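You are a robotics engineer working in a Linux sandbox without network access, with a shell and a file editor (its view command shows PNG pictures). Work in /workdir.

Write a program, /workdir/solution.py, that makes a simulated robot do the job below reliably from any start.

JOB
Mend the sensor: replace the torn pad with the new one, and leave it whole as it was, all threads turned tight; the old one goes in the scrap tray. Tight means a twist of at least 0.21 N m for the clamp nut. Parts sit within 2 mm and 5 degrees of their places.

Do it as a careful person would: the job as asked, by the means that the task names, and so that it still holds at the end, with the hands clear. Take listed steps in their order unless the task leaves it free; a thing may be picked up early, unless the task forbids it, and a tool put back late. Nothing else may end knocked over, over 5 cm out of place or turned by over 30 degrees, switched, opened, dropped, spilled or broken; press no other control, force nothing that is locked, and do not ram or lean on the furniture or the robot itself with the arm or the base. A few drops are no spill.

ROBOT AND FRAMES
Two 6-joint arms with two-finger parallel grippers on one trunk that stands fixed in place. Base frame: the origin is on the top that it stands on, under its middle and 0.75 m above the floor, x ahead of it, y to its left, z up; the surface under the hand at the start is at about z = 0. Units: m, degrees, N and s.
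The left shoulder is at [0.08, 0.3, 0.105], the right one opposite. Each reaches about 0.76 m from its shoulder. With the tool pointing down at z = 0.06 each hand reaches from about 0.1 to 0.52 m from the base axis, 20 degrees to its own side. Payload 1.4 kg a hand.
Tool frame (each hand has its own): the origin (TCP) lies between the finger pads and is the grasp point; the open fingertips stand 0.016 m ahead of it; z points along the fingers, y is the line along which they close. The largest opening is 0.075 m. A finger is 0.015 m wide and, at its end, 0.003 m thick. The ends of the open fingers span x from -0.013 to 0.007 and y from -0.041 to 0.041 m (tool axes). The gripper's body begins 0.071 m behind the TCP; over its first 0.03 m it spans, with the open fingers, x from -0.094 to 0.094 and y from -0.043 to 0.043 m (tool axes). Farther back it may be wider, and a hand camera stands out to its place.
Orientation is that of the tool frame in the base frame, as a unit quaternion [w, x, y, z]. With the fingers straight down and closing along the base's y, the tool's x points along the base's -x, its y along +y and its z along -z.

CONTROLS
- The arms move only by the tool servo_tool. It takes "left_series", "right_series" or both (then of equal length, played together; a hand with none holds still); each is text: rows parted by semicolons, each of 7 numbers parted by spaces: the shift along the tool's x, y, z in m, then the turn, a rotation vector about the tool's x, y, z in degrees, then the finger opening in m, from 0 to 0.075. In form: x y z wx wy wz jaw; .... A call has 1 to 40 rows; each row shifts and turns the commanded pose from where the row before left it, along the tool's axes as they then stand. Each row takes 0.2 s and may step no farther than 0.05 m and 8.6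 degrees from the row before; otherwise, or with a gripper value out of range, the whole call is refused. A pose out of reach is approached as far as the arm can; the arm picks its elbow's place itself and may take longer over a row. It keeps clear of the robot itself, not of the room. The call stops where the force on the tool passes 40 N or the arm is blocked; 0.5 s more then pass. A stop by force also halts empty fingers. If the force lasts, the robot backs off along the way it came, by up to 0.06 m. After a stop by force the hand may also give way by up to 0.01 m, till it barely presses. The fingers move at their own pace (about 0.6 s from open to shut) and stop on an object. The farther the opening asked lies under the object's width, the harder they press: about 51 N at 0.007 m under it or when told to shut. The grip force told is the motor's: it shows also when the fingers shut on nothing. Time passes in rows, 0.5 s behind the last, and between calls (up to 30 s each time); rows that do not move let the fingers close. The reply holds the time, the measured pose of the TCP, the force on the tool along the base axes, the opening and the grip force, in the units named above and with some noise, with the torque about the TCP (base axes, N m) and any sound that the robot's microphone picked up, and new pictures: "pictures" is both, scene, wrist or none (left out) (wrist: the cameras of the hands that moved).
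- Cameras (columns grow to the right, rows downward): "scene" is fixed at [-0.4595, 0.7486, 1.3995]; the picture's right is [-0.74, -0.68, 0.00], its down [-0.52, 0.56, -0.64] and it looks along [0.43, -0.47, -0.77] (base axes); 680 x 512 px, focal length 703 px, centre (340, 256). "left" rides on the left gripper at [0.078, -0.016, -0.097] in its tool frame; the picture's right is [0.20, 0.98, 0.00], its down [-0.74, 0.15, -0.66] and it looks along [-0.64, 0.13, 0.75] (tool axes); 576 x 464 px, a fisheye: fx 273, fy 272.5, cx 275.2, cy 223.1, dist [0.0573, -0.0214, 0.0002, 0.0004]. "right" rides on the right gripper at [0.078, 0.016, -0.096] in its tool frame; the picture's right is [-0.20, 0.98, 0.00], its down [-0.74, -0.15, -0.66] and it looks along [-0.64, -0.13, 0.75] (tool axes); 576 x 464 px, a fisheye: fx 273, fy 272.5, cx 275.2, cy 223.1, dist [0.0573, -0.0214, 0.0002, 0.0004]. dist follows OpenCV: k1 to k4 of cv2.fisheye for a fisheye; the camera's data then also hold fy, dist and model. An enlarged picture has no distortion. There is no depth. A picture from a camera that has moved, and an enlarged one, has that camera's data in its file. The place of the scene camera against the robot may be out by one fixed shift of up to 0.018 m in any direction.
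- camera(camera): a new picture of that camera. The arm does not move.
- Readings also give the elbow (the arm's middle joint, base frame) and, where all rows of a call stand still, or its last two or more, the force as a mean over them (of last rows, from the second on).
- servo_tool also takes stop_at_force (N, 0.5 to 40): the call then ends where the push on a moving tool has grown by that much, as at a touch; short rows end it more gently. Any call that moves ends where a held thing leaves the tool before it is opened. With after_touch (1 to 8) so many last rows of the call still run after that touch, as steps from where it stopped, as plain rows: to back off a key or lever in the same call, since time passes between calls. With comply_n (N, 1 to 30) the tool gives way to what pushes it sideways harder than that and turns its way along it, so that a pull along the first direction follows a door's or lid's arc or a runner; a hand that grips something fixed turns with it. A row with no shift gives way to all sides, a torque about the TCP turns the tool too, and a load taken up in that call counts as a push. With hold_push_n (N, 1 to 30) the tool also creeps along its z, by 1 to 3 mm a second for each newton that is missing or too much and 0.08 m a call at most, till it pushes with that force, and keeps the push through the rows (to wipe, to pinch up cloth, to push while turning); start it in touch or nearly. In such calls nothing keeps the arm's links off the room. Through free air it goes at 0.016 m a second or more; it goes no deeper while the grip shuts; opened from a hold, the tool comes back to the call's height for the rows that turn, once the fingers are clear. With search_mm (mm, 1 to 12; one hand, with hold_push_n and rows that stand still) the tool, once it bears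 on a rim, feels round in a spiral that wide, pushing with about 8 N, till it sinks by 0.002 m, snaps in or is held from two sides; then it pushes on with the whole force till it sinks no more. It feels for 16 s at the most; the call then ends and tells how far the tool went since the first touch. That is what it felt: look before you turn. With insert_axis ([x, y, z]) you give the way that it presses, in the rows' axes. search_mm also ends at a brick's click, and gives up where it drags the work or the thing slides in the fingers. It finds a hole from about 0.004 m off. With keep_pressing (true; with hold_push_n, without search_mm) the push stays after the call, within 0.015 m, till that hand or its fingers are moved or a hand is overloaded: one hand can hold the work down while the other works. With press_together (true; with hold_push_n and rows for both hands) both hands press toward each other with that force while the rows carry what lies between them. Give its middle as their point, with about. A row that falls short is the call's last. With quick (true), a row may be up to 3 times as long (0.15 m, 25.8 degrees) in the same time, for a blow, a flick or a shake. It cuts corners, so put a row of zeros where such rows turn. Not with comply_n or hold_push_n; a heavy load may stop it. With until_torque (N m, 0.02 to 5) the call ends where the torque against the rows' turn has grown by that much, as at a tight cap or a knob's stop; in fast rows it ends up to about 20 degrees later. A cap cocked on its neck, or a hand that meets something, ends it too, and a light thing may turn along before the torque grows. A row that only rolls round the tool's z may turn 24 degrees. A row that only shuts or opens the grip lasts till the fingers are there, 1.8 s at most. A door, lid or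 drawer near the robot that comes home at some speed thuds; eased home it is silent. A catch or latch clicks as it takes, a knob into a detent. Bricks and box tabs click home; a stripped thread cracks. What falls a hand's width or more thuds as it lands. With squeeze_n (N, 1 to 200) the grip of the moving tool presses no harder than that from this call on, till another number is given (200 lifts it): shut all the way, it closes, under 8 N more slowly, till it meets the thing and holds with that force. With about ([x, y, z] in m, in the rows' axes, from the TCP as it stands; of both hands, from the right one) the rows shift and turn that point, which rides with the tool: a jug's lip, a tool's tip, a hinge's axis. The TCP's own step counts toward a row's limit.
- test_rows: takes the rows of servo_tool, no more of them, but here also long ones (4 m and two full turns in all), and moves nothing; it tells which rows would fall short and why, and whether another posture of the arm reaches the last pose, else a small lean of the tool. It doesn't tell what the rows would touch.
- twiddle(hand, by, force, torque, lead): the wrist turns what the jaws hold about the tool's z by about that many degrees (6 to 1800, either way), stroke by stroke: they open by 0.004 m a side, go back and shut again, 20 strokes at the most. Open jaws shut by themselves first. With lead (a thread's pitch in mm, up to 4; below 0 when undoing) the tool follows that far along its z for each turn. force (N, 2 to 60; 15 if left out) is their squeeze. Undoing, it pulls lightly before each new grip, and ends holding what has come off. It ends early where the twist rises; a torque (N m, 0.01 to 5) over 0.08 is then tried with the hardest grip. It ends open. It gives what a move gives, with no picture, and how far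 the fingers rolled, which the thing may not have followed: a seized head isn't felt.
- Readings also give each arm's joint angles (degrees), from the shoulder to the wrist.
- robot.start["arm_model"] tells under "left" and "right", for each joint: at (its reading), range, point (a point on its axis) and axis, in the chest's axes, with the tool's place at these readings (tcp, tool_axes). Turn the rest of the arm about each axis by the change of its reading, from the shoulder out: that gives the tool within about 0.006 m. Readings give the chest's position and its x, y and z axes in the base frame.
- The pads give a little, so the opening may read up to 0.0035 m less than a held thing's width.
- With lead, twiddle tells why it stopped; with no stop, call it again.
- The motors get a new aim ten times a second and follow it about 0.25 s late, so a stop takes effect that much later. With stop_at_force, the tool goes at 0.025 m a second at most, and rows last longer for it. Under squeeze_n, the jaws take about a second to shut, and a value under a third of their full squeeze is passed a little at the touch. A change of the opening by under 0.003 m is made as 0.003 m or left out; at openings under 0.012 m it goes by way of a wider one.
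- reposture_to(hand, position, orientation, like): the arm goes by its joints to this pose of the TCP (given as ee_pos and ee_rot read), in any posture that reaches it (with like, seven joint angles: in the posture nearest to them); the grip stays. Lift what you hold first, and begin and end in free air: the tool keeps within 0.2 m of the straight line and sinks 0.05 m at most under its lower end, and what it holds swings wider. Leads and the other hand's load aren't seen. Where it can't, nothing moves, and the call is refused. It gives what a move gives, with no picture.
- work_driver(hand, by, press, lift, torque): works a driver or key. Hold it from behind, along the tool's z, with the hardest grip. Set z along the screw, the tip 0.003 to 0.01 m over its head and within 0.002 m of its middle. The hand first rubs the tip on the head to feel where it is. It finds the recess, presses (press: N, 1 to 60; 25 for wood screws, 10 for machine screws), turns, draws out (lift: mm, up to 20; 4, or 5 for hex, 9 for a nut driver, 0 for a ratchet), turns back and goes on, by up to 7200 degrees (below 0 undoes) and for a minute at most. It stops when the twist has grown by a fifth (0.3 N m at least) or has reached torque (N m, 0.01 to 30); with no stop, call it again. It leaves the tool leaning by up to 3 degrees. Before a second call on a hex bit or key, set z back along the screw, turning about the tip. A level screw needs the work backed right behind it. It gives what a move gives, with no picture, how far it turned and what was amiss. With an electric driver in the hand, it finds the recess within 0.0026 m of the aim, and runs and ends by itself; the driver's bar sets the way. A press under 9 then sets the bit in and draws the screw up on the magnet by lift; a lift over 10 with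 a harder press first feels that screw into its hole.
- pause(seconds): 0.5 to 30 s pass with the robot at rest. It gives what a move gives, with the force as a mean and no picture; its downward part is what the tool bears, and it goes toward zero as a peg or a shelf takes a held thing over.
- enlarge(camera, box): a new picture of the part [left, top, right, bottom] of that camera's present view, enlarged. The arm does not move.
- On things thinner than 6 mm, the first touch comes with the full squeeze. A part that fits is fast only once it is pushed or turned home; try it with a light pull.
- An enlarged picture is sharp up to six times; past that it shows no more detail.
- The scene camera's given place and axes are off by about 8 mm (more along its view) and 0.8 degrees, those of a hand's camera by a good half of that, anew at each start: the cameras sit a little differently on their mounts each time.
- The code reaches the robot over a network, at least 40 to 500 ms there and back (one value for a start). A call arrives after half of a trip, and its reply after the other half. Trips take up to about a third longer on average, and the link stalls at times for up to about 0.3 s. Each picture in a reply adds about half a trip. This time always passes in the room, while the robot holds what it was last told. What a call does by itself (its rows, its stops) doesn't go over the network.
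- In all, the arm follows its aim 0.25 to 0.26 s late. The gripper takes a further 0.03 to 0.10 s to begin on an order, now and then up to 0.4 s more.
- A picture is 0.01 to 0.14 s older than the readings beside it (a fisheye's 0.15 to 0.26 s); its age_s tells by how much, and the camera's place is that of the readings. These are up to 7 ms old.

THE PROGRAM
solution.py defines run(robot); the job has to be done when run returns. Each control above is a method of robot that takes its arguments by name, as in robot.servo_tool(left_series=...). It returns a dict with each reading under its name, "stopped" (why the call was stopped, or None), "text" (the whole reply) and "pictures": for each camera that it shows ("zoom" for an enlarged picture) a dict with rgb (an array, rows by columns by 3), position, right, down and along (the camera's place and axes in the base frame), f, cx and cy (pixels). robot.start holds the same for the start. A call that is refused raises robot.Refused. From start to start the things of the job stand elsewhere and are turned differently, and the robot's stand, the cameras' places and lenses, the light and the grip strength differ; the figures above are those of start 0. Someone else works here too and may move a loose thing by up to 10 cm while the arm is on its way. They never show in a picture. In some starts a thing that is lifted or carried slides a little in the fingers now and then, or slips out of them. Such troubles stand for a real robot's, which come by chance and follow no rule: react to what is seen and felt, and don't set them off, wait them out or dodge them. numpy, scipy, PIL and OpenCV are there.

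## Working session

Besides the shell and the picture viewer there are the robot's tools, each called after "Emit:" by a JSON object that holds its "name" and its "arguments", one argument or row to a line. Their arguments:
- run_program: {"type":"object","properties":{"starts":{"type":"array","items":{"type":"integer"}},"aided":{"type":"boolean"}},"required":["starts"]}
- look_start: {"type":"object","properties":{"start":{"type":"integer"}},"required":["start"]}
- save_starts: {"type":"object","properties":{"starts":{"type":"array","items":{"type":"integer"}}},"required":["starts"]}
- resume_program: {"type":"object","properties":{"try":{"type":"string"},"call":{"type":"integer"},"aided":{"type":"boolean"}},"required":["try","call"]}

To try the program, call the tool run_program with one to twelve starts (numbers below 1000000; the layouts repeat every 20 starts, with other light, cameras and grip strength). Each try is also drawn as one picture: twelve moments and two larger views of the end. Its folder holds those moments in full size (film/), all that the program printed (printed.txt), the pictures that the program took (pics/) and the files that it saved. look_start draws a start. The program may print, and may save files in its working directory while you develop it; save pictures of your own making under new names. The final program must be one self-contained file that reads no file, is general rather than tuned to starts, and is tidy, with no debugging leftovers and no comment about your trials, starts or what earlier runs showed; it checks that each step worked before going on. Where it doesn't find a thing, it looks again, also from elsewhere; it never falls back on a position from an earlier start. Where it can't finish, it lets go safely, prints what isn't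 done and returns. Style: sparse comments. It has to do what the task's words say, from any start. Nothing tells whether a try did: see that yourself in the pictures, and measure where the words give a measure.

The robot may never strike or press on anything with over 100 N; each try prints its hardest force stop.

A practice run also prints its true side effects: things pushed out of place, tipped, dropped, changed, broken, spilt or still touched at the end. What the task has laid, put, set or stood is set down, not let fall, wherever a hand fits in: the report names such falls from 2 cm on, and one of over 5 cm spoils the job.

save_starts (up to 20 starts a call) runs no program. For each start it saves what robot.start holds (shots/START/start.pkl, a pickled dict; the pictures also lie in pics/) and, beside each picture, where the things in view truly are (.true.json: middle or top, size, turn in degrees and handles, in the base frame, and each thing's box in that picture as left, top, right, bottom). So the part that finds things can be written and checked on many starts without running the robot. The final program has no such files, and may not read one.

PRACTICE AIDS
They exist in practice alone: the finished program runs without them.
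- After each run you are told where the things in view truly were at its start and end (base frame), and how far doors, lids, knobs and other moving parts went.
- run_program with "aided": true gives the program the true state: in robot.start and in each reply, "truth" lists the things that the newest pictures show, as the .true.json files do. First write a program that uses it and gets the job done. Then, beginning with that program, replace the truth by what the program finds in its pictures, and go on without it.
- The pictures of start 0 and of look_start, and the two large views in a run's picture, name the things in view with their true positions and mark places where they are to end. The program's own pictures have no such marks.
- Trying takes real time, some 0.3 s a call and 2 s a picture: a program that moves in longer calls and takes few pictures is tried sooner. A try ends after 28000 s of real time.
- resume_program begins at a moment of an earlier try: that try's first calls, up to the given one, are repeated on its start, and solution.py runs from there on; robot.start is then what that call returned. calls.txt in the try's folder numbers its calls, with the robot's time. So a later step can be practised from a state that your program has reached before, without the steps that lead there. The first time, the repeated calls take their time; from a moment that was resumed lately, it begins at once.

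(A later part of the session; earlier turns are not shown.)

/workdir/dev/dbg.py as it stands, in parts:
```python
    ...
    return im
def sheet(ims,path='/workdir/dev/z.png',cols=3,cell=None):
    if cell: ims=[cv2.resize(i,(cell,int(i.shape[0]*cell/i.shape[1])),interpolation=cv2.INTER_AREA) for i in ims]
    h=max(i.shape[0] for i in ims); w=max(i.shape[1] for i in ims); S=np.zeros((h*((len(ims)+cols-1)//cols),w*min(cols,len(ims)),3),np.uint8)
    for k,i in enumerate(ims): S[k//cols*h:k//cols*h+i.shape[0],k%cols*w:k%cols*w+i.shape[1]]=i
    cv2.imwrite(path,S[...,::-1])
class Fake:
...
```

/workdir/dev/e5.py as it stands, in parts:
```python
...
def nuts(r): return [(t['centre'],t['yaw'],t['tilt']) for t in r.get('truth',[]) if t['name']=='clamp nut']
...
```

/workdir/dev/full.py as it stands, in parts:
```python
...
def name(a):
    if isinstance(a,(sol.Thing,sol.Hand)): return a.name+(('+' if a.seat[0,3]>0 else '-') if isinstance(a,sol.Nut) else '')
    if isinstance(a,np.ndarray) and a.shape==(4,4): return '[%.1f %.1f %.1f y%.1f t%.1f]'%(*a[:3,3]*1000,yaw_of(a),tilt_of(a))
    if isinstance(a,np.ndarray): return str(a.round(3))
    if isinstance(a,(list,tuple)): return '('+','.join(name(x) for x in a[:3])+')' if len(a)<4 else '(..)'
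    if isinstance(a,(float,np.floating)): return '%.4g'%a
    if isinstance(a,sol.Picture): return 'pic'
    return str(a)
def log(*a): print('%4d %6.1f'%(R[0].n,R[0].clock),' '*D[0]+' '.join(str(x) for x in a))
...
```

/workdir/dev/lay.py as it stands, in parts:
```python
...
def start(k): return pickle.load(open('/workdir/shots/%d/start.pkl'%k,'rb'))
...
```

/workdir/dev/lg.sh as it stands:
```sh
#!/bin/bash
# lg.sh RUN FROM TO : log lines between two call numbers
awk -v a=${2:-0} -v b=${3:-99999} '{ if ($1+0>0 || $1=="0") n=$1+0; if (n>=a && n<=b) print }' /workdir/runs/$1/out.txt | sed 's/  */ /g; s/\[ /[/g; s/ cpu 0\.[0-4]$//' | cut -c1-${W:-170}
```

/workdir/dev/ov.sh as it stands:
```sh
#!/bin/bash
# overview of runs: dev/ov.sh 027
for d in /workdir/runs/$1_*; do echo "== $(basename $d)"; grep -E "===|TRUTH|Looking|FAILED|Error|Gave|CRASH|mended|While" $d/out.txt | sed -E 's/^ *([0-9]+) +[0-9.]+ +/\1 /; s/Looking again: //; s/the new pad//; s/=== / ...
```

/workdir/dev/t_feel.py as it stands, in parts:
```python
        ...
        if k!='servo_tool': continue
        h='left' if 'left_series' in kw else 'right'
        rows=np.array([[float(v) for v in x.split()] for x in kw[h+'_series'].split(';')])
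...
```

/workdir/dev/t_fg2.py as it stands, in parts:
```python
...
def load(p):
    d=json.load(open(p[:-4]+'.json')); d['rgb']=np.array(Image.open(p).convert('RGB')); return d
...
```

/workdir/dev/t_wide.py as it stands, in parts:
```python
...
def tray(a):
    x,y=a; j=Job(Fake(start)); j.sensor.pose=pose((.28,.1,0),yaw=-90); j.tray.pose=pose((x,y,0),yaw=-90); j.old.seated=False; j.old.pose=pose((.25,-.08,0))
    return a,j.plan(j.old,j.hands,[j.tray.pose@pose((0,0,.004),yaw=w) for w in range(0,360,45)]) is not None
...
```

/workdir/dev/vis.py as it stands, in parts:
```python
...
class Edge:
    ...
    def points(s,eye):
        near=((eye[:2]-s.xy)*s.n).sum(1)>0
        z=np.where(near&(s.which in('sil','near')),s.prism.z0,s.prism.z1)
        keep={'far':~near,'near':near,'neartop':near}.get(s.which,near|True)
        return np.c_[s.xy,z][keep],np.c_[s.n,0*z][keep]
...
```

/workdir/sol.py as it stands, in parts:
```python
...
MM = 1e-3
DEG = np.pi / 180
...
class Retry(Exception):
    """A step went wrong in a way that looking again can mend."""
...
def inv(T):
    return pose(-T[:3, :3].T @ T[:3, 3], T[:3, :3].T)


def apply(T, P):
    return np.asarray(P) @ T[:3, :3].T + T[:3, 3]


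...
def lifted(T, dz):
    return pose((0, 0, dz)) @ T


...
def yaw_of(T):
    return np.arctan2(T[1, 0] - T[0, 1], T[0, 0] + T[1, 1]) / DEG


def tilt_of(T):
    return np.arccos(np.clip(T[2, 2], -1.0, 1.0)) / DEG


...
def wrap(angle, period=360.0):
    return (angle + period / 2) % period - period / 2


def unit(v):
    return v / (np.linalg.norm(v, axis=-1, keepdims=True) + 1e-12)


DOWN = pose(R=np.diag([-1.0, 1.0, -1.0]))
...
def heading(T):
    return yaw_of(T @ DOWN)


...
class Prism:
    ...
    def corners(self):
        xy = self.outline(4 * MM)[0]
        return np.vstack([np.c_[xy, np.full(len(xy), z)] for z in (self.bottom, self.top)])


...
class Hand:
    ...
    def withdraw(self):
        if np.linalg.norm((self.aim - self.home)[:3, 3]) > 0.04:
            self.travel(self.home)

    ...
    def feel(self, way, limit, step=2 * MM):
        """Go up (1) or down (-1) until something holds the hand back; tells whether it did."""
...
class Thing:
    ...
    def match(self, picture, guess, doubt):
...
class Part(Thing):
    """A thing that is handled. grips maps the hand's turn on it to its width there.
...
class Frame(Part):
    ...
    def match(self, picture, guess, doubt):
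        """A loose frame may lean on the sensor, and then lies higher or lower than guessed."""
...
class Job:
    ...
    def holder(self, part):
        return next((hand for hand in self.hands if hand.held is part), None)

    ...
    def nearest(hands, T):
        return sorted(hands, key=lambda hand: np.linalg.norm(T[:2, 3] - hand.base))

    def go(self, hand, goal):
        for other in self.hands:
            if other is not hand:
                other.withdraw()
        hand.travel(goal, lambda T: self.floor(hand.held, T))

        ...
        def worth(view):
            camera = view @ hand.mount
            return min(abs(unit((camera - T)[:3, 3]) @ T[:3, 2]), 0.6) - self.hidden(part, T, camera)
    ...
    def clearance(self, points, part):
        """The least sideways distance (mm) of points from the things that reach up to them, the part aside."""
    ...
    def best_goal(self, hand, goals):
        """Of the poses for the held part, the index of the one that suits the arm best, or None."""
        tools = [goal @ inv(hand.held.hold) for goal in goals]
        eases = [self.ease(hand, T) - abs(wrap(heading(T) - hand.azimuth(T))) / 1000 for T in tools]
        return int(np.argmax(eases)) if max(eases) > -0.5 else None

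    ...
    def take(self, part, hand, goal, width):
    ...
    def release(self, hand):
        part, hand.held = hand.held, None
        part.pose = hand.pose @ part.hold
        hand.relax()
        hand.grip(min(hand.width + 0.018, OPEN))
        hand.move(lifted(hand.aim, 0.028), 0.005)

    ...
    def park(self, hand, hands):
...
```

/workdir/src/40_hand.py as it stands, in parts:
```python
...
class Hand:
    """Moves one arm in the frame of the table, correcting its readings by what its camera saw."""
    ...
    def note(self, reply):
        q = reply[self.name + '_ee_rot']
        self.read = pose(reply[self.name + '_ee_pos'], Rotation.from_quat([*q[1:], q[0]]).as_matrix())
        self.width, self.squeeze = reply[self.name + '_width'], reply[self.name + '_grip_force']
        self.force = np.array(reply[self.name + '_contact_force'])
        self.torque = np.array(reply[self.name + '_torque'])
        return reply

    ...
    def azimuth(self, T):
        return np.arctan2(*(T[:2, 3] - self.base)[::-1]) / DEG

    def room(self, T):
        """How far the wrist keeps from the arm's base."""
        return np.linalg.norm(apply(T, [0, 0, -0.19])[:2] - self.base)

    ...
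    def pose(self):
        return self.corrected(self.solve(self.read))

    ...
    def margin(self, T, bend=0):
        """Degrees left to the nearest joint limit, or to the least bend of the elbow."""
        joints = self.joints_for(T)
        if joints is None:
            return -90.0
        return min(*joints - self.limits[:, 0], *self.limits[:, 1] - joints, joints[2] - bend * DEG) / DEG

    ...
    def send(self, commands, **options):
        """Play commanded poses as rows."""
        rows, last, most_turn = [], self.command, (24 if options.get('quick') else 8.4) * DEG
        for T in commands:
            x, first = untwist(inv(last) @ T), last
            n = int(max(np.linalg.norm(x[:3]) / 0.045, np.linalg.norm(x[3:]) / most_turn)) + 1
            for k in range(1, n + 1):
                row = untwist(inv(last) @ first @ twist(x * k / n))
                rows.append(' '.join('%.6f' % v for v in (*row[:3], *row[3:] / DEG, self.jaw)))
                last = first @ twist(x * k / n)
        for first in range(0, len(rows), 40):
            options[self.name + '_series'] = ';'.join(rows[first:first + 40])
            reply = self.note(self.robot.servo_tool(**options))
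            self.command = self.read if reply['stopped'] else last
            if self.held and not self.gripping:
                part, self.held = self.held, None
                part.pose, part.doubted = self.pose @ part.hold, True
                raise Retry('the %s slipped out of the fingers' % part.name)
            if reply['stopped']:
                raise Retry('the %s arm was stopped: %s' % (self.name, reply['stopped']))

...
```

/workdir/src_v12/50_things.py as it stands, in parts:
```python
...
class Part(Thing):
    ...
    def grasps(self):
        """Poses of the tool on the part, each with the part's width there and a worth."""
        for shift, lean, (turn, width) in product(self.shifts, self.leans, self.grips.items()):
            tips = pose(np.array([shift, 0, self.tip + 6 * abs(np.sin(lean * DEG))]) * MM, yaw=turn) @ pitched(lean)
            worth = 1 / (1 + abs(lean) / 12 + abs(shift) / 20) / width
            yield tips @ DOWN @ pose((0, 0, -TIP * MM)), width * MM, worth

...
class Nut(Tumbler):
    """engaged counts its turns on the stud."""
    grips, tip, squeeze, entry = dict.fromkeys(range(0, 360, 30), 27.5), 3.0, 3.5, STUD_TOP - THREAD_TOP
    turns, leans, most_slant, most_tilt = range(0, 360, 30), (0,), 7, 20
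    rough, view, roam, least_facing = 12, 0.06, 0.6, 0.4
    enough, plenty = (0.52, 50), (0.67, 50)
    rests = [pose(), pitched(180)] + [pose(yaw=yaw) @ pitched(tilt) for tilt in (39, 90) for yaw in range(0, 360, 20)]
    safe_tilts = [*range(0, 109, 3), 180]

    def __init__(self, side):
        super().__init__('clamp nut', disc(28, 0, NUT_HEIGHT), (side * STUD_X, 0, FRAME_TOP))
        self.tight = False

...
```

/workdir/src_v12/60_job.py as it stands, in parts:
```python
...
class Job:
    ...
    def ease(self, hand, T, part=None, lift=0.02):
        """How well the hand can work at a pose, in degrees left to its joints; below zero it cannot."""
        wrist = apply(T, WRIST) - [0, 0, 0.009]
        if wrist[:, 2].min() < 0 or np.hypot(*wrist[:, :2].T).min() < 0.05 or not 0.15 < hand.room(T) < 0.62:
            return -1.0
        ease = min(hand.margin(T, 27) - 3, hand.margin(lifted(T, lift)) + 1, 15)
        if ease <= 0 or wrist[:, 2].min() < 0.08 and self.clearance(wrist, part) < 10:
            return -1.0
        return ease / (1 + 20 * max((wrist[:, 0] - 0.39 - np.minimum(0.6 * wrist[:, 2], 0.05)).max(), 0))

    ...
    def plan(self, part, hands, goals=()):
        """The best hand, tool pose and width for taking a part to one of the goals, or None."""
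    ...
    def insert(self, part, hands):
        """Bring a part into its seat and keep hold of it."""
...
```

View /workdir/pics/a.png

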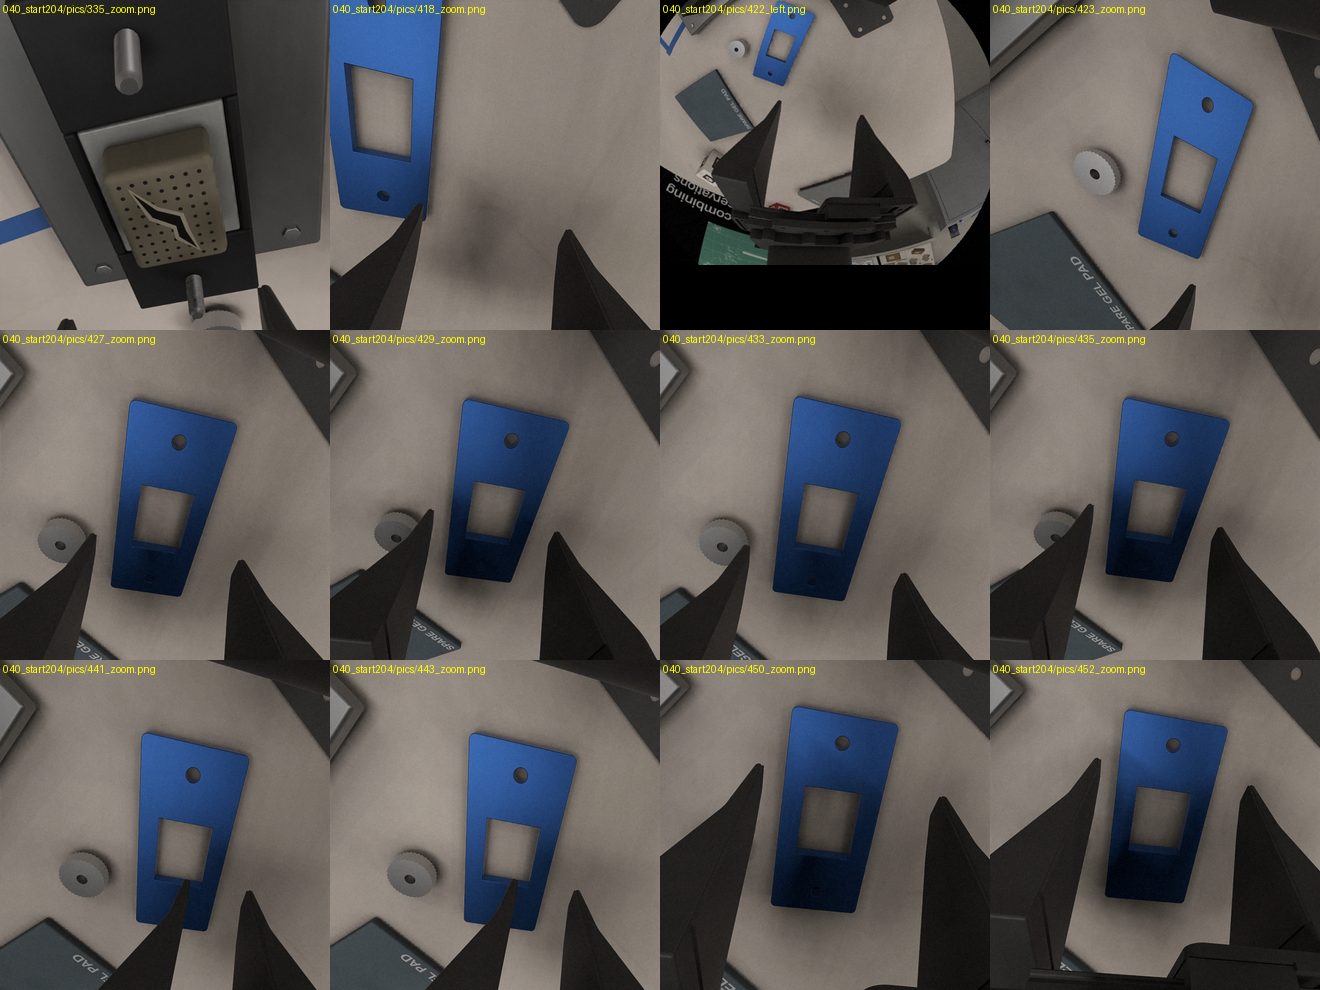

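```bash
cd /workdir; cat > dev/t_self.py <<'E'
import sys; sys.path[:0]=['dev','.']
from dbg import *
import pickle,json,glob
st=pickle.load(open('shots/197/start.pkl','rb')); H=Hand(Fake(st),'left'); print(H.points[:3])
R=[]
for d in sorted(glob.glob('runs/03[378]_start*')+glob.glob('runs/04*_start*')):
    best=[]
    for p in glob.glob(d+'/pics/*_zoom.json'):
        c=np.array(json.load(open(p))['position']); c[1]=abs(c[1])
        best.append((np.hypot(*(c[:2]-H.base)),c[2],p[-13:-10]))
    b=sorted(best)[0]; R.append((round(b[0],3),round(b[1],3),d[5:],b[2]))
for r in sorted(R)[:22]: print(*r)
E
python dev/t_self.py
```

```text
[[0.06 0.3  0.06]
 [0.08 0.3  0.1 ]
 [0.19 0.3  0.34]]
0.061 0.169 040_start204 443
0.085 0.156 033_start164 310
0.085 0.157 037_start184 311
0.087 0.166 040_start201 436
0.091 0.167 037_start181 408
0.094 0.213 038_start192 576
0.094 0.255 033_start172 089
0.096 0.233 038_start198 422
0.096 0.254 038_start197 009
0.097 0.154 040_start206 286
0.097 0.231 040_start207 414
0.1 0.135 040_start203 309
0.102 0.134 037_start183 304
0.105 0.236 037_start186 141
0.107 0.158 040_start199 286
0.107 0.219 033_start169 808
0.107 0.22 040_start209 789
0.109 0.218 038_start189 742
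0.111 0.162 037_start178 588
0.112 0.209 037_start180 843
0.113 0.159 033_start166 139
0.113 0.162 037_start187 396
```

```bash
cd /workdir; python - <<'E'
import sys; sys.path.insert(0,'/workdir/dev'); from ed import F
with F('60_job.py') as f:
    f.rep('''        ease = min(hand.margin(T, 27) - 3, hand.margin(lifted(T, lift)) + 1, 15)
''','''        camera = np.linalg.norm((T @ hand.mount)[:2, 3] - hand.base) / MM
        ease = min(hand.margin(T, 27) - 3, hand.margin(lifted(T, lift)) + 1, (camera - 60) / 2, 15)
''')
    f.rep('''"""How well the hand can work at a pose, in degrees left to its joints; below zero it cannot."""''','''"""How well the hand can work at a pose, by the play of its joints and its room; below zero it cannot."""''')
E
dev/build.sh; cat > dev/t_map.py <<'E'
import sys; sys.path[:0]=['dev','.']
from dbg import *
import pickle
st=pickle.load(open('shots/197/start.pkl','rb')); J=Job(Fake(st)); J.sensor.pose=pose((0.3,-0.9,0)); J.tray.pose=pose((0.3,-1.2,0))
part={'nut':J.nuts[0],'frame':J.frame,'pad':J.new}[sys.argv[1]]; part.seated=False
yaw=float(sys.argv[2])
for x in np.arange(0.50,0.04,-0.025):
    row=''
    for y in np.arange(0.56,-0.03,-0.025):
        part.pose=pose((x,y,0),yaw=yaw); c=J.plan(part,J.hands)
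        row+='.' if c is None else '#' if tilt_of(c[1]@DOWN)<2 else '%d'%(tilt_of(c[1]@DOWN)//7)
    print('%.3f'%x,row)
E
export OMP_NUM_THREADS=1; (python dev/t_map.py nut 0 > /tmp/a; python dev/t_map.py pad 20 > /tmp/c) & python dev/t_map.py frame 70 > /tmp/b; wait; paste /tmp/a /tmp/b /tmp/c
```

```text
0.500 ######################..	0.500 222111###############333	0.500 222############111222333
0.475 ########################	0.475 2111##################32	0.475 2################1112222
0.450 ########################	0.450 11#####################1	0.450 ####################112#
0.425 ########################	0.425 1######################1	0.425 #####################1##
0.400 ########################	0.400 ########################	0.400 ########################
0.375 ########################	0.375 ########################	0.375 ########################
0.350 ########################	0.350 ########################	0.350 ########################
0.325 ########################	0.325 ########################	0.325 ########################
0.300 ########################	0.300 ########################	0.300 ########################
0.275 ########################	0.275 ########################	0.275 ########################
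0.250 ########################	0.250 ########################	0.250 ########################
0.225 ########################	0.225 ########################	0.225 ########################
0.200 #########....###########	0.200 #########1111###########	0.200 #########1111###########
0.175 #######........#########	0.175 #######11233321#########	0.175 #######13332211#########
0.150 ######.........#########	0.150 ######1123333321########	0.150 ######1333333321########
0.125 #####.........##########	0.125 #####12333333321########	0.125 #####123.....332########
0.100 #####.........##########	0.100 #####23333.333211###3###	0.100 #####123.....3221######.
0.075 #####.........#######...	0.075 #####2333..333211##1...#	0.075 #####133.....31#####....
0.050 #####.........######....	0.050 #####233...3332111#.....	0.050 #####233.....32###3.....
```

```bash
cd /workdir; python - <<'E'
import sys; sys.path.insert(0,'/workdir/dev'); from ed import F
with F('50_things.py') as f:
    f.rep('''        """Poses of the tool on the part, each with the part's width there and a worth."""
''','''        """Poses of the tool on the part, each with its width and a worth. Too slanted a hold is a last resort."""
''')
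    f.rep('''            worth = 1 / (1 + abs(lean) / 12 + abs(shift) / 20) / width
''','''            worth = 1 / (1 + abs(lean) / 12 + abs(shift) / 20) / width / (1 if abs(lean) < self.most_slant else 1000)
''')
    f.rep("    turns, leans, most_slant, most_tilt = range(0, 360, 30), (0,), 7, 20\n","    turns, leans, most_slant, most_tilt = range(0, 360, 30), (0, -15, 15, -22, 22, -30, 30), 7, 20\n")
E
dev/build.sh; export OMP_NUM_THREADS=1; python dev/t_map.py nut 0 | tail -9; cat dev/full.py; cat dev/stub.sh; sed -n 1,40p dev/harness.py
```

```text
0.250 ########################
0.225 ########################
0.200 #########2222###########
0.175 #######22222222#########
0.150 ######223344322#########
0.125 #####222344443##########
0.100 #####2234..443##########
0.075 #####2244..443#######...
0.050 #####234...443######....
"""Dev only: runs sol.Job with tracing."""
import traceback, sol, functools, time, cv2, numpy as np
from dbg import *
R=[None]; D=[0]; LAST=[]; N=[0]
def name(a):
    if isinstance(a,(sol.Thing,sol.Hand)): return a.name+(('+' if a.seat[0,3]>0 else '-') if isinstance(a,sol.Nut) else '')
    if isinstance(a,np.ndarray) and a.shape==(4,4): return '[%.1f %.1f %.1f y%.1f t%.1f]'%(*a[:3,3]*1000,yaw_of(a),tilt_of(a))
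    if isinstance(a,np.ndarray): return str(a.round(3))
    if isinstance(a,(list,tuple)): return '('+','.join(name(x) for x in a[:3])+')' if len(a)<4 else '(..)'
    if isinstance(a,(float,np.floating)): return '%.4g'%a
    if isinstance(a,sol.Picture): return 'pic'
    return str(a)
def log(*a): print('%4d %6.1f'%(R[0].n,R[0].clock),' '*D[0]+' '.join(str(x) for x in a))
def st(h): return 'at %s lag %s w %.1f F %s M %s'%(name(h.pose@DOWN),sx(difference(h.aim,h.pose)).round(1),h.width*1000,h.force,h.torque)
def trace(cls,n,before=True,after=None):
    f=getattr(cls,n)
    @functools.wraps(f)
    def g(self,*a,**k):
        if before: log(n,*[name(x) for x in a])
        D[0]+=1
        try: r=f(self,*a,**k)
        except (sol.Retry,sol.Failed): raise
        except Exception: traceback.print_exc(file=__import__('sys').stdout); raise
        finally: D[0]-=1
        if after: log(n,*([] if before else [name(x) for x in a]),'->',name(r) if r is not None else '',after(self,a,r))
        return r
    setattr(cls,n,g)
for n in 'set_aside find take park set_down insert undo do_up start_thread wake remove scrap fit fasten leave release find_room check'.split():
    if hasattr(sol.Job,n): trace(sol.Job,n)
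trace(sol.Job,'pending',False); trace(sol.Job,'recover',False); trace(sol.Job,'prepare',False)
for n in 'plan inspect comes_off hand_for'.split(): trace(sol.Job,n,False,lambda s,a,r:'')
trace(sol.Job,'stroke',False,lambda s,a,r:'eng %.2f '%a[1].engaged+st(a[0]))
for n in 'feel settle wiggle close_in'.split(): trace(sol.Hand,n,False,lambda s,a,r:st(s))
trace(sol.Hand,'find_fingers',False,lambda s,a,r:show(inv(s.given_mount)@s.mount))
_grip=sol.Hand.grip
def grip(s,jaw):
    _grip(s,jaw)
    if s.gripping: log('grip %.1f'%(jaw*1000),st(s))
sol.Hand.grip=grip
_init=sol.Match.__init__
def init(s,*a,**k): _init(s,*a,**k); LAST.append(s)
sol.Match.__init__=init
_see=sol.Job.see
def see(s,hand,thing,guess,doubt):
    LAST.clear(); t=time.process_time(); pic,T=_see(s,hand,thing,guess,doubt)
    m=max(LAST,key=lambda m:m.count) if LAST else None
    mid=pose((0,0,thing.shape.top))
    log('see',hand.name[0],name(thing),doubt,'q %.2f n %d'%(m.quality,m.count) if m else '','NONE' if T is None else 'innov %s'%show(inv(guess@mid)@pic.pose@T@mid).round(1),'' if T is None else name(pic.pose@T),'cpu %.1f'%(time.process_time()-t))
    im=draw(m) if m else pic.rgb.astype(np.uint8).copy()
    if not m and T is not None:
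        for u in pic.project(apply(T,thing.shape.corners()[:len(thing.shape.corners())//2])): cv2.circle(im,tuple(u.round().astype(int).tolist()),2,(0,255,0),-1)
    cv2.imwrite('s%04d.jpg'%R[0].n,im[...,::-1],[cv2.IMWRITE_JPEG_QUALITY,85])
    return pic,T
sol.Job.see=see
def run(robot):
    R[0]=robot; sol.run(robot); log('END')
#!/bin/bash
# stub.sh MODULE [RUN CALL]
A=""; [ -n "$2" ] && A=",'$2',$3"
cat > /workdir/solution.py <<F
import sys
sys.path[:0]=['/workdir/dev','/workdir']
import harness, $1
def run(robot): harness.go(robot,$1.run$A)
F
"""Dev only: wraps the robot, logs every call and reply, sends prints to a file; can replay an earlier log."""
import pickle, sys, time, traceback, cv2, numpy as np, contextlib
def pack(r):
    o=dict(r); o['pictures']={}
    for k,p in (r.get('pictures') or {}).items():
        q=dict(p); q['rgb']=cv2.imencode('.png',np.ascontiguousarray(p['rgb']),[cv2.IMWRITE_PNG_COMPRESSION,1])[1]; o['pictures'][k]=q
    return o
def load(d):
    out=[]
    with open(d+'/log.pkl','rb') as f:
        while True:
            try: n,kw,r=pickle.load(f)
            except EOFError: break
            for p in r.get('pictures',{}).values(): p['rgb']=cv2.imdecode(p['rgb'],1)
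            out.append((n,kw,r))
    return out
class Ended(BaseException): pass
class Proxy:
    def __init__(s,robot,script=()):
        s._r=robot; s._script=script; s.start=script[0][2] if script else robot.start
        s.Refused=robot.Refused if robot else ValueError; s._f=open('log.pkl','wb') if robot else None; s.n=0; s.clock=0
        s._log('start',{},s.start)
    def _log(s,n,kw,r):
        if s._f: pickle.dump((n,kw,pack(r)),s._f); s._f.flush()
    def __getattr__(s,n):
        def g(**kw):
            if s.n+1<len(s._script):
                name,_,r=s._script[s.n+1]
                assert name==n,'replay differs at call %d: %s for %s'%(s.n+1,n,name)
                if s.n+2==len(s._script): print('--- live from here')
            elif s._r is None: raise Ended
            else: r=getattr(s._r,n)(**kw)
            s.n+=1; s.clock=r.get('clock',s.clock); s._log(n,kw,r); return r
        return g
def go(robot,fn,replay=None,upto=None):
    with open('out.txt','w',buffering=1) as f, contextlib.redirect_stdout(f):
        t=time.time()
        try: fn(Proxy(robot,load('/workdir/runs/'+replay)[:upto+1] if replay else ()))
        except Exception: traceback.print_exc(file=f); print('CRASH',file=sys.stderr)
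        print('real %.0f s'%(time.time()-t))
```

```bash
cd /workdir; cat > dev/near.py <<'E'
"""Dev only: the real job, but loose parts are first carried close to an arm's base, unknown to the job."""
import sol, full, numpy as np
from full import log, name
from sol import *
rng=[None]; LEFT={}
def shift(job,part):
    r=rng[0]; hand=job.nearest(job.hands,part.pose)[0]
    for _ in range(60):
        a=r.uniform(-80,80); p=np.r_[hand.base+r.uniform(.105,.145)*np.array([np.cos(a*DEG),np.sin(a*DEG)]),0]
        goals=[pose(p,yaw=y) for y in range(0,360,30)]
        ok=[]
        for g in goals:
            C=apply(g,part.shape.corners()); C[:,2]=0.001
            if job.clearance(C,part)>12 and np.linalg.norm(C[:,:2]-hand.base,axis=1).min()>0.08: ok.append(g)
        c=ok and job.plan(part,[hand],ok)
        if not c: continue
        job.take(part,*c)
        k=job.best_goal(hand,ok)
        if k is None: job.park(hand,[hand]); continue
        job.go(hand,lifted(ok[k],0.02)@inv(part.hold)); hand.feel(-1,0.035); job.release(hand); hand.withdraw()
        log('=== MOVED',part.name,name(part.pose))
        d=unit(p[:2]-hand.base); part.pose=pose((*(p[:2]+0.08*d),0),yaw=yaw_of(part.pose))
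        return
    log('=== not moved',part.name)
_fetch=Job.fetch
def fetch(job,part,hands,goals):
    if not part.seated and not job.holder(part) and not part.torn_ and LEFT.get(id(part),1):
        LEFT[id(part)]=0; shift(job,part); raise Retry('dev: moved')
    return _fetch(job,part,hands,goals)
Part.torn_=property(lambda s: getattr(s,'torn',False))
Job.fetch=fetch
def run(robot):
    rng[0]=np.random.default_rng(int(abs(robot.start['pictures']['scene']['rgb'].astype(float).sum()))%100000)
    full.run(robot)
E
dev/stub.sh near
```

```text
(no output)
```

Emit:
{"name": "run_program", "arguments": {
  "starts": [204,201,206,209],
  "aided": true
}}

```text
start 204: the program ran to its end; ended at 948 s after 491 calls; force stops 0; side effects: none; picture: runs/041_start204/film.png
truly, at the start (base frame, m): touch sensor middle [0.214, 0.164, 0.032], turned -100.0 degrees; pad middle [0.311, 0.461, 0.009], turned -9.0 degrees; clamp frame middle [0.214, 0.164, 0.052], turned -100.0 degrees; clamp nut middle [0.222, 0.21, 0.063], turned -100.0 degrees; clamp nut middle [0.206, 0.119, 0.063], turned -100.0 degrees; torn pad middle [0.214, 0.164, 0.052], turned -100.0 degrees; scrap top [0.322, -0.265, 0.004], turned -83.0 degrees; kitting board middle [0.385, 0.35, 0.004], turned -107.0 degrees; scrap tray middle [0.322, -0.265, 0.013], turned -83.0 degrees; small white box middle [0.531, 0.451, 0.034], turned -90.0 degrees; violet test lamp middle [0.486, -0.486, 0.042], turned 142.0 degrees; test lamp switch middle [0.467, -0.511, 0.03], turned to 7.0 degrees (shut -7.0, open 7.0); leaflet middle [0.539, -0.023, 0.133], turned -95.0 degrees; tracker power switch middle [0.495, -0.65, 0.051], turned to -7.0 degrees (shut -7.0, open 7.0); grey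 lead middle [0.126, -0.594, 0.011]; log key middle [0.495, -0.7, 0.048], slid to -0.0 (shut 0.0, open 0.005)
truly, at the end (base frame, m): touch sensor middle [0.214, 0.164, 0.032], turned -100.0 degrees; pad middle [0.171, 0.287, 0.009], turned -89.0 degrees; clamp frame middle [0.182, 0.415, 0.004], turned 31.0 degrees; clamp nut middle [0.194, 0.014, 0.008], turned 141.0 degrees; clamp nut middle [0.313, 0.117, 0.008], turned 128.0 degrees; torn pad middle [0.322, -0.269, 0.013], turned -178.0 degrees; scrap top [0.323, -0.265, 0.004], turned -83.0 degrees; grey lead middle [0.126, -0.594, 0.011]; scrap tray middle [0.323, -0.265, 0.013], turned -83.0 degrees; kitting board middle [0.385, 0.35, 0.004], turned -107.0 degrees; grey plug middle [0.028, -0.57, 0.015], turned -90.0 degrees; test lamp switch middle [0.467, -0.511, 0.03], turned to 7.0 degrees (shut -7.0, open 7.0); violet test lamp middle [0.486, -0.486, 0.042], turned 142.0 degrees; grey plug middle [0.028, -0.618, 0.015], turned -90.0 degrees; yellow lead middle [0.125, -0.688, 0.011]; table scale tare button middle [0.244, 0.72, 0.019], slid to -0.0 (shut 0.0, open 0.002)
truly, parts that move: test lamp switch turns from -7 (shut) to 7 (open) degrees: 7 at the start, 7 to 7 on the way, 7 at the end; tracker power switch turns from -7 (shut) to 7 (open) degrees: -7 at the start, -7 to -7 on the way, -7 at the end; log key slides from 0 (shut) to 5 (open) mm: -0 at the start, -0 to -0 on the way, -0 at the end; table scale tare button slides from 0 (shut) to 2 (open) mm: -0 at the start, -0 to -0 on the way, -0 at the end

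start 201: the program ran to its end; ended at 1562 s after 937 calls; force stops 0; side effects: none; picture: runs/041_start201/film.png
truly, at the start (base frame, m): touch sensor middle [0.265, 0.044, 0.032], turned -73.0 degrees; pad middle [0.337, 0.244, 0.017], turned 40.0 degrees; clamp frame middle [0.265, 0.044, 0.052], turned -73.0 degrees; clamp nut middle [0.252, 0.087, 0.063], turned -73.0 degrees; clamp nut middle [0.279, 0.0, 0.063], turned -73.0 degrees; torn pad middle [0.265, 0.044, 0.052], turned -73.0 degrees; scrap top [0.369, -0.233, 0.004], turned -106.0 degrees; kitting board middle [0.373, 0.248, 0.004], turned -90.0 degrees; scrap tray middle [0.369, -0.233, 0.013], turned -106.0 degrees; small white box middle [0.531, 0.401, 0.034], turned -90.0 degrees; leaflet middle [0.565, 0.089, 0.133], turned -91.0 degrees; violet test lamp middle [0.486, -0.536, 0.042], turned 142.0 degrees; test lamp switch middle [0.467, -0.561, 0.03], turned to 7.0 degrees (shut -7.0, open 7.0); tracker power switch middle [0.495, -0.7, 0.051], turned to -7.0 degrees (shut -7.0, open 7.0); mailer box lid middle [0.79, -0.097, 0.075], turned to -0.0 degrees (shut 0.0, open 125.0)
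truly, at the end (base frame, m): touch sensor middle [0.266, 0.043, 0.032], turned -72.0 degrees; pad middle [0.266, 0.043, 0.052], turned 108.0 degrees; clamp frame middle [0.267, 0.043, 0.051], turned -72.0 degrees; clamp nut middle [0.252, 0.087, 0.063], turned 97.0 degrees; clamp nut middle [0.28, -0.001, 0.063], turned 156.0 degrees; torn pad middle [0.37, -0.233, 0.013], turned -87.0 degrees; scrap top [0.369, -0.233, 0.004], turned -105.0 degrees; grey lead middle [0.126, -0.644, 0.011]; scrap tray middle [0.369, -0.233, 0.013], turned -105.0 degrees; test lamp switch middle [0.467, -0.561, 0.03], turned to 7.0 degrees (shut -7.0, open 7.0); kitting board middle [0.373, 0.247, 0.004], turned -90.0 degrees; grey plug middle [0.028, -0.62, 0.015], turned -90.0 degrees; violet test lamp middle [0.486, -0.536, 0.042], turned 142.0 degrees; grey plug middle [0.028, -0.668, 0.015], turned -90.0 degrees; yellow lead middle [0.125, -0.738, 0.011]; small white box middle [0.531, 0.401, 0.034], turned -90.0 degrees
truly, parts that move: test lamp switch turns from -7 (shut) to 7 (open) degrees: 7 at the start, 7 to 7 on the way, 7 at the end; tracker power switch turns from -7 (shut) to 7 (open) degrees: -7 at the start, -7 to -7 on the way, -7 at the end; mailer box lid turns from 0 (shut) to 125 (open) degrees: -0 at the start, -0 to -0 on the way, -0 at the end; table scale tare button slides from 0 (shut) to 2 (open) mm: -0 at the start, -0 to -0 on the way, -0 at the end

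start 206: the program ran to its end; ended at 1634 s after 998 calls; force stops 2, the hardest at 51 N; side effects: none; picture: runs/041_start206/film.png
truly, at the start (base frame, m): touch sensor middle [0.319, -0.09, 0.032], turned -130.0 degrees; pad middle [0.415, 0.252, 0.017], turned -113.0 degrees; clamp frame middle [0.319, -0.09, 0.052], turned -130.0 degrees; clamp nut middle [0.349, -0.054, 0.063], turned -130.0 degrees; clamp nut middle [0.29, -0.125, 0.063], turned -130.0 degrees; torn pad middle [0.319, -0.09, 0.052], turned -130.0 degrees; scrap top [0.319, -0.322, 0.004], turned -66.0 degrees; scrap tray middle [0.319, -0.322, 0.013], turned -66.0 degrees; kitting board middle [0.384, 0.197, 0.004], turned -79.0 degrees; small white box middle [0.531, 0.351, 0.034], turned -90.0 degrees; leaflet middle [0.547, -0.122, 0.133], turned -85.0 degrees; violet test lamp middle [0.486, -0.586, 0.042], turned 142.0 degrees; test lamp switch middle [0.467, -0.611, 0.03], turned to 7.0 degrees (shut -7.0, open 7.0); table scale middle [0.33, 0.675, 0.009], turned -90.0 degrees; mailer box lid middle [0.79, -0.147, 0.075], turned to -0.0 degrees (shut 0.0, open 125.0)
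truly, at the end (base frame, m): touch sensor middle [0.319, -0.09, 0.032], turned -130.0 degrees; pad middle [0.319, -0.09, 0.052], turned 50.0 degrees; clamp frame middle [0.319, -0.09, 0.051], turned -130.0 degrees; clamp nut middle [0.349, -0.054, 0.063], turned -51.0 degrees; clamp nut middle [0.29, -0.125, 0.063], turned 92.0 degrees; torn pad middle [0.319, -0.315, 0.013], turned 119.0 degrees; scrap top [0.32, -0.316, 0.004], turned -67.0 degrees; scrap tray middle [0.32, -0.316, 0.013], turned -67.0 degrees; table scale tare button middle [0.244, 0.62, 0.019], slid to -0.0 (shut 0.0, open 0.002); grey lead middle [0.126, -0.694, 0.011]; table scale middle [0.33, 0.675, 0.009], turned -90.0 degrees; kitting board middle [0.384, 0.197, 0.004], turned -79.0 degrees; grey plug middle [0.028, -0.67, 0.015], turned -90.0 degrees; test lamp switch middle [0.467, -0.611, 0.03], turned to 7.0 degrees (shut -7.0, open 7.0); small white box middle [0.531, 0.351, 0.034], turned -90.0 degrees; violet test lamp middle [0.486, -0.586, 0.042], turned 142.0 degrees
truly, parts that move: test lamp switch turns from -7 (shut) to 7 (open) degrees: 7 at the start, 7 to 7 on the way, 7 at the end; mailer box lid turns from 0 (shut) to 125 (open) degrees: -0 at the start, -0 to -0 on the way, -0 at the end; table scale tare button slides from 0 (shut) to 2 (open) mm: -0 at the start, -0 to -0 on the way, -0 at the end

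start 209: the program ran to its end; ended at 1712 s after 987 calls; force stops 0; side effects: none; picture: runs/041_start209/film.png
truly, at the start (base frame, m): touch sensor middle [0.215, -0.018, 0.032], turned -131.0 degrees; pad middle [0.273, 0.138, 0.009], turned 25.0 degrees; clamp frame middle [0.215, -0.018, 0.052], turned -131.0 degrees; clamp nut middle [0.245, 0.016, 0.063], turned -131.0 degrees; clamp nut middle [0.185, -0.053, 0.063], turned -131.0 degrees; torn pad middle [0.215, -0.018, 0.052], turned -131.0 degrees; scrap top [0.258, -0.347, 0.004], turned -95.0 degrees; small white box middle [0.481, 0.351, 0.034], turned -90.0 degrees; kitting board middle [0.295, 0.286, 0.004], turned -111.0 degrees; leaflet middle [0.505, -0.056, 0.133], turned -93.0 degrees; scrap tray middle [0.258, -0.347, 0.013], turned -95.0 degrees; mailer box lid middle [0.74, -0.147, 0.075], turned to -0.0 degrees (shut 0.0, open 125.0); violet test lamp middle [0.436, -0.586, 0.042], turned 142.0 degrees; large mailer box middle [0.772, -0.148, 0.041], turned -91.0 degrees; test lamp switch middle [0.417, -0.611, 0.03], turned to 7.0 degrees (shut -7.0, open 7.0); table scale middle [0.28, 0.675, 0.009], turned -90.0 degrees
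truly, at the end (base frame, m): touch sensor middle [0.215, -0.019, 0.032], turned -131.0 degrees; pad middle [0.216, -0.019, 0.052], turned 49.0 degrees; clamp frame middle [0.215, -0.02, 0.051], turned -131.0 degrees; clamp nut middle [0.246, 0.016, 0.063], turned 42.0 degrees; clamp nut middle [0.185, -0.053, 0.063], turned 12.0 degrees; torn pad middle [0.26, -0.352, 0.013], turned 151.0 degrees; scrap top [0.258, -0.347, 0.004], turned -95.0 degrees; scrap tray middle [0.258, -0.347, 0.013], turned -95.0 degrees; kitting board middle [0.3, 0.284, 0.004], turned -112.0 degrees; test lamp switch middle [0.417, -0.611, 0.03], turned to 7.0 degrees (shut -7.0, open 7.0); violet test lamp middle [0.436, -0.586, 0.042], turned 142.0 degrees; small white box middle [0.481, 0.351, 0.034], turned -90.0 degrees; grey lead middle [0.076, -0.694, 0.011]; grey plug middle [-0.022, -0.67, 0.015], turned -90.0 degrees; tracker power switch middle [0.445, -0.75, 0.051], turned to -7.0 degrees (shut -7.0, open 7.0); grey plug middle [-0.022, -0.718, 0.015], turned -90.0 degrees
truly, parts that move: mailer box lid turns from 0 (shut) to 125 (open) degrees: -0 at the start, -0 to -0 on the way, -0 at the end; test lamp switch turns from -7 (shut) to 7 (open) degrees: 7 at the start, 7 to 7 on the way, 7 at the end; table scale tare button slides from 0 (shut) to 2 (open) mm: -0 at the start, -0 to -0 on the way, -0 at the end; tracker power switch turns from -7 (shut) to 7 (open) degrees: -7 at the start, -7 to -7 on the way, -7 at the end
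```

```bash
cd /workdir; cp dev/sol_v13.py solution.py; N=$(ls runs | tail -1 | cut -c1-3); echo $N; sed -i 's/s\/\\\[\[-0-9. \]+y\[^\]\]\*\\\]\/\/; //' dev/ov.sh; dev/ov.sh $N
```

```text
041
== 041_start201
 lies otherwise than it did;385 MOVED clamp frame [175.6 283.6 1.2 y-120.7 t1.0];dev: moved;the fingers did not close on the clamp nut;the clamp frame lost;the clamp frame does not go in;543 MOVED clamp nut [109.2 174.3 0.9 y-90.0 t1.0];dev: moved;the clamp nut lost;the clamp nut lies badly in the fingers;736 MOVED clamp nut [146.7 -373.2 -2.4 y-90.4 t0.4];dev: moved;the clamp nut lost;The sensor is mended.;
== 041_start204
361 MOVED new pad [186.7 299.3 -2.0 y-90.8 t0.6];dev: moved; lost; lost;the left hand met something;the left hand met something;the left hand met something;the left hand met something;the left hand met something;the left hand met something;the left hand met something;the left hand met something;the left hand met something;the left hand met something;the left hand met something;the left hand met something;Gave up: a step went wrong again and again. Not done: fit , fit the clamp frame, tighten the clamp n;
== 041_start206
346 MOVED new pad [193.1 358.7 -3.1 y-120.4 t0.6];dev: moved; lost;436 MOVED clamp frame [170.1 -268.7 0.3 y-60.0 t1.0];dev: moved;the right arm was stopped: stopped in row 6 (right hand): the force on the tool passed its limit at ;the right arm was stopped: stopped in row 6 (right hand): the force on the tool passed its limit at ;the clamp frame lost;580 MOVED clamp nut [137.3 -382.5 43.2 y-118.6 t0.4];dev: moved;the clamp nut lost;the clamp nut lies otherwise than it did;824 MOVED clamp nut [160.5 -223.0 0.8 y-59.8 t0.5];dev: moved;the clamp nut lost;the clamp nut lies badly in the fingers;The sensor is mended.;
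== 041_start209
356 MOVED new pad [150.3 216.7 -0.4 y0.1 t0.3];dev: moved; lost;the right hand met something;452 MOVED clamp frame [96.7 -169.6 33.6 y-2.1 t3.5];dev: moved;the clamp frame lost;the left hand met something;the left hand met something;592 MOVED clamp nut [161.9 340.0 -1.1 y58.9 t0.6];dev: moved;the clamp nut lost;the clamp nut lies badly in the fingers;the clamp nut slipped out of the fingers;The sensor is mended.;
```

```bash
cd /workdir; cat > dev/t_self2.py <<'E'
import sys; sys.path[:0]=['dev','.']
from dbg import *
import harness,re
for d in sys.argv[1:]:
    L=harness.load(d); Hs={h:Hand(Fake(L[0][2]),h) for h in('left','right')}
    T=open(d+'/out.txt').read().split('\n'); print(d)
    for i,l in enumerate(T):
        ok=' settle ' in l; bad='met something' in l or 'was stopped' in l
        if not(ok or bad): continue
        n=int([x for x in T[:i+1] if re.match(r' *\d+ ',x)][-1].split()[0])
        if bad:
            while n+1<len(L) and L[n+1][0]=='servo_tool' and n<int([x for x in T[i:] if re.match(r' *\d+ ',x)][0].split()[0]) and not L[n][2]['stopped'] and not 'short' in L[n][2]['text']: n+=1
        k,kw,r=L[n]
        if k!='servo_tool': continue
        H=Hs['left' if 'left_series' in kw else 'right']; H.note(r)
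        A=pose((*H.base,0),yaw=H.azimuth(H.read)); R=inv(A)@H.read; c=(R@H.given_mount)[:3,3]*1000
        if R[0,3]<0.17: print(n,'BAD' if bad else 'ok ','tcp',(R[:3,3]*1000).round(),'z',R[:3,2],'roll %.0f'%wrap(heading(H.read)-H.azimuth(H.read)),'cam',c.round(),'room %.0f'%(H.room(H.read)*1000),'F',H.force.round(), re.sub(r'.*?(fell short|short)',r'\1',r['text'].split('\n')[0])[:0])
E
python dev/t_self2.py runs/041_*; W=150 dev/lg.sh runs/041_start204 376 392; python - <<'E'
import sys; sys.path[:0]=['/workdir/dev']
import harness
L=harness.load('/workdir/runs/041_start204')
seen=set()
for i,(k,kw,r) in enumerate(L[370:420],370):
    t=r['text'].split('\n')[0][:330]
    if k=='servo_tool' and t[:30] not in seen: seen.add(t[:30]); print(i,t)
E
```

```text
runs/041_start201
364 ok  tcp [164.  -0.  24.] z [-0.42 -0.07 -0.91] roll 9 cam [137. -20. 144.] room 244 F [-0. -2.  1.] 
560 ok  tcp [138.  -0.  24.] z [-0.1  -0.25 -0.96] roll 72 cam [140. -52. 137.] room 165 F [-0.  1.  2.] 
753 ok  tcp [132.   0.  22.] z [-0.44 -0.1  -0.89] roll 8 cam [103.  17. 143.] room 217 F [ 0. -1.  1.] 
runs/041_start204
420 BAD tcp [110.   0.  57.] z [-0.23  0.02 -0.97] roll 4 cam [ 58. -23. 168.] room 155 F [ 0. -1.  1.] 
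426 BAD tcp [109.   0.  59.] z [-0.24  0.02 -0.97] roll 4 cam [ 58. -24. 170.] room 155 F [ 3. -0.  1.] 
432 BAD tcp [108.   0.  60.] z [-0.24  0.03 -0.97] roll 4 cam [ 57. -24. 171.] room 154 F [ 1. -1.  1.] 
438 BAD tcp [109.   0.  59.] z [-0.23  0.04 -0.97] roll 4 cam [ 56. -26. 169.] room 153 F [0. 0. 3.] 
444 BAD tcp [110.   0.  58.] z [-0.23  0.05 -0.97] roll 4 cam [ 57. -26. 168.] room 154 F [-0. -1.  1.] 
450 BAD tcp [109.   0.  58.] z [-0.23  0.05 -0.97] roll 4 cam [ 57. -26. 168.] room 154 F [ 1. -0.  2.] 
456 BAD tcp [109.   0.  58.] z [-0.23  0.05 -0.97] roll 4 cam [ 56. -26. 168.] room 153 F [ 2. -0.  2.] 
462 BAD tcp [109.   0.  58.] z [-0.24  0.05 -0.97] roll 4 cam [ 56. -26. 169.] room 154 F [ 0. -0.  2.] 
468 BAD tcp [108.   0.  57.] z [-0.23  0.05 -0.97] roll 5 cam [ 56. -27. 167.] room 153 F [ 3. -1. -1.] 
474 BAD tcp [109.   0.  58.] z [-0.23  0.05 -0.97] roll 5 cam [ 56. -27. 168.] room 153 F [-0. -1.  2.] 
480 BAD tcp [109.   0.  58.] z [-0.23  0.05 -0.97] roll 4 cam [ 57. -26. 168.] room 154 F [0. 0. 1.] 
486 BAD tcp [110.   0.  56.] z [-0.24  0.05 -0.97] roll 4 cam [ 58. -26. 166.] room 156 F [ 1. -0.  2.] 
runs/041_start206
364 ok  tcp [146.   0.  33.] z [-0.38 -0.21 -0.9 ] roll 38 cam [138. -38. 151.] room 222 F [-1. -2.  1.] 
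604 ok  tcp [151.   0.  23.] z [-0.49  0.31 -0.81] roll -33 cam [153.  17. 147.] room 251 F [-1.  2.  1.] 
842 ok  tcp [115.   0.  21.] z [-0.13  0.24 -0.96] roll -68 cam [113.  53. 135.] room 146 F [0. 0. 1.] 
runs/041_start209
390 ok  tcp [133.   0.  24.] z [-0.18 -0.14 -0.97] roll 39 cam [102. -46. 136.] room 170 F [-0.  1. -1.] 
610 ok  tcp [118.   0.  20.] z [-0.    0.51 -0.86] roll -76 cam [ 84.  13. 139.] room 153 F [ 1. -0. -2.] 
370 clock: 762.2
371 clock: 763.5
372 clock: 764.9
373 clock: 767.7
374 clock: 772.0
375 clock: 773.8
377 clock: 776.4
378 clock: 777.8
379 clock: 779.1
380 clock: 780.5
381 clock: 781.9
382 clock: 783.3
383 clock: 784.7
384 clock: 786.1
385 clock: 787.5
386 clock: 788.8
387 clock: 790.1
388 clock: 791.5
389 clock: 792.8
390 clock: 795.4
392 clock: 799.4
393 clock: 802.5
394 clock: 805.3
397 clock: 809.1
398 clock: 813.2
407 clock: 820.4
415 clock: 827.3
416 clock: 829.8
418 clock: 832.3awk: fatal: cannot open file `/workdir/runs/runs/041_start204/out.txt' for reading: No such file or directory
```

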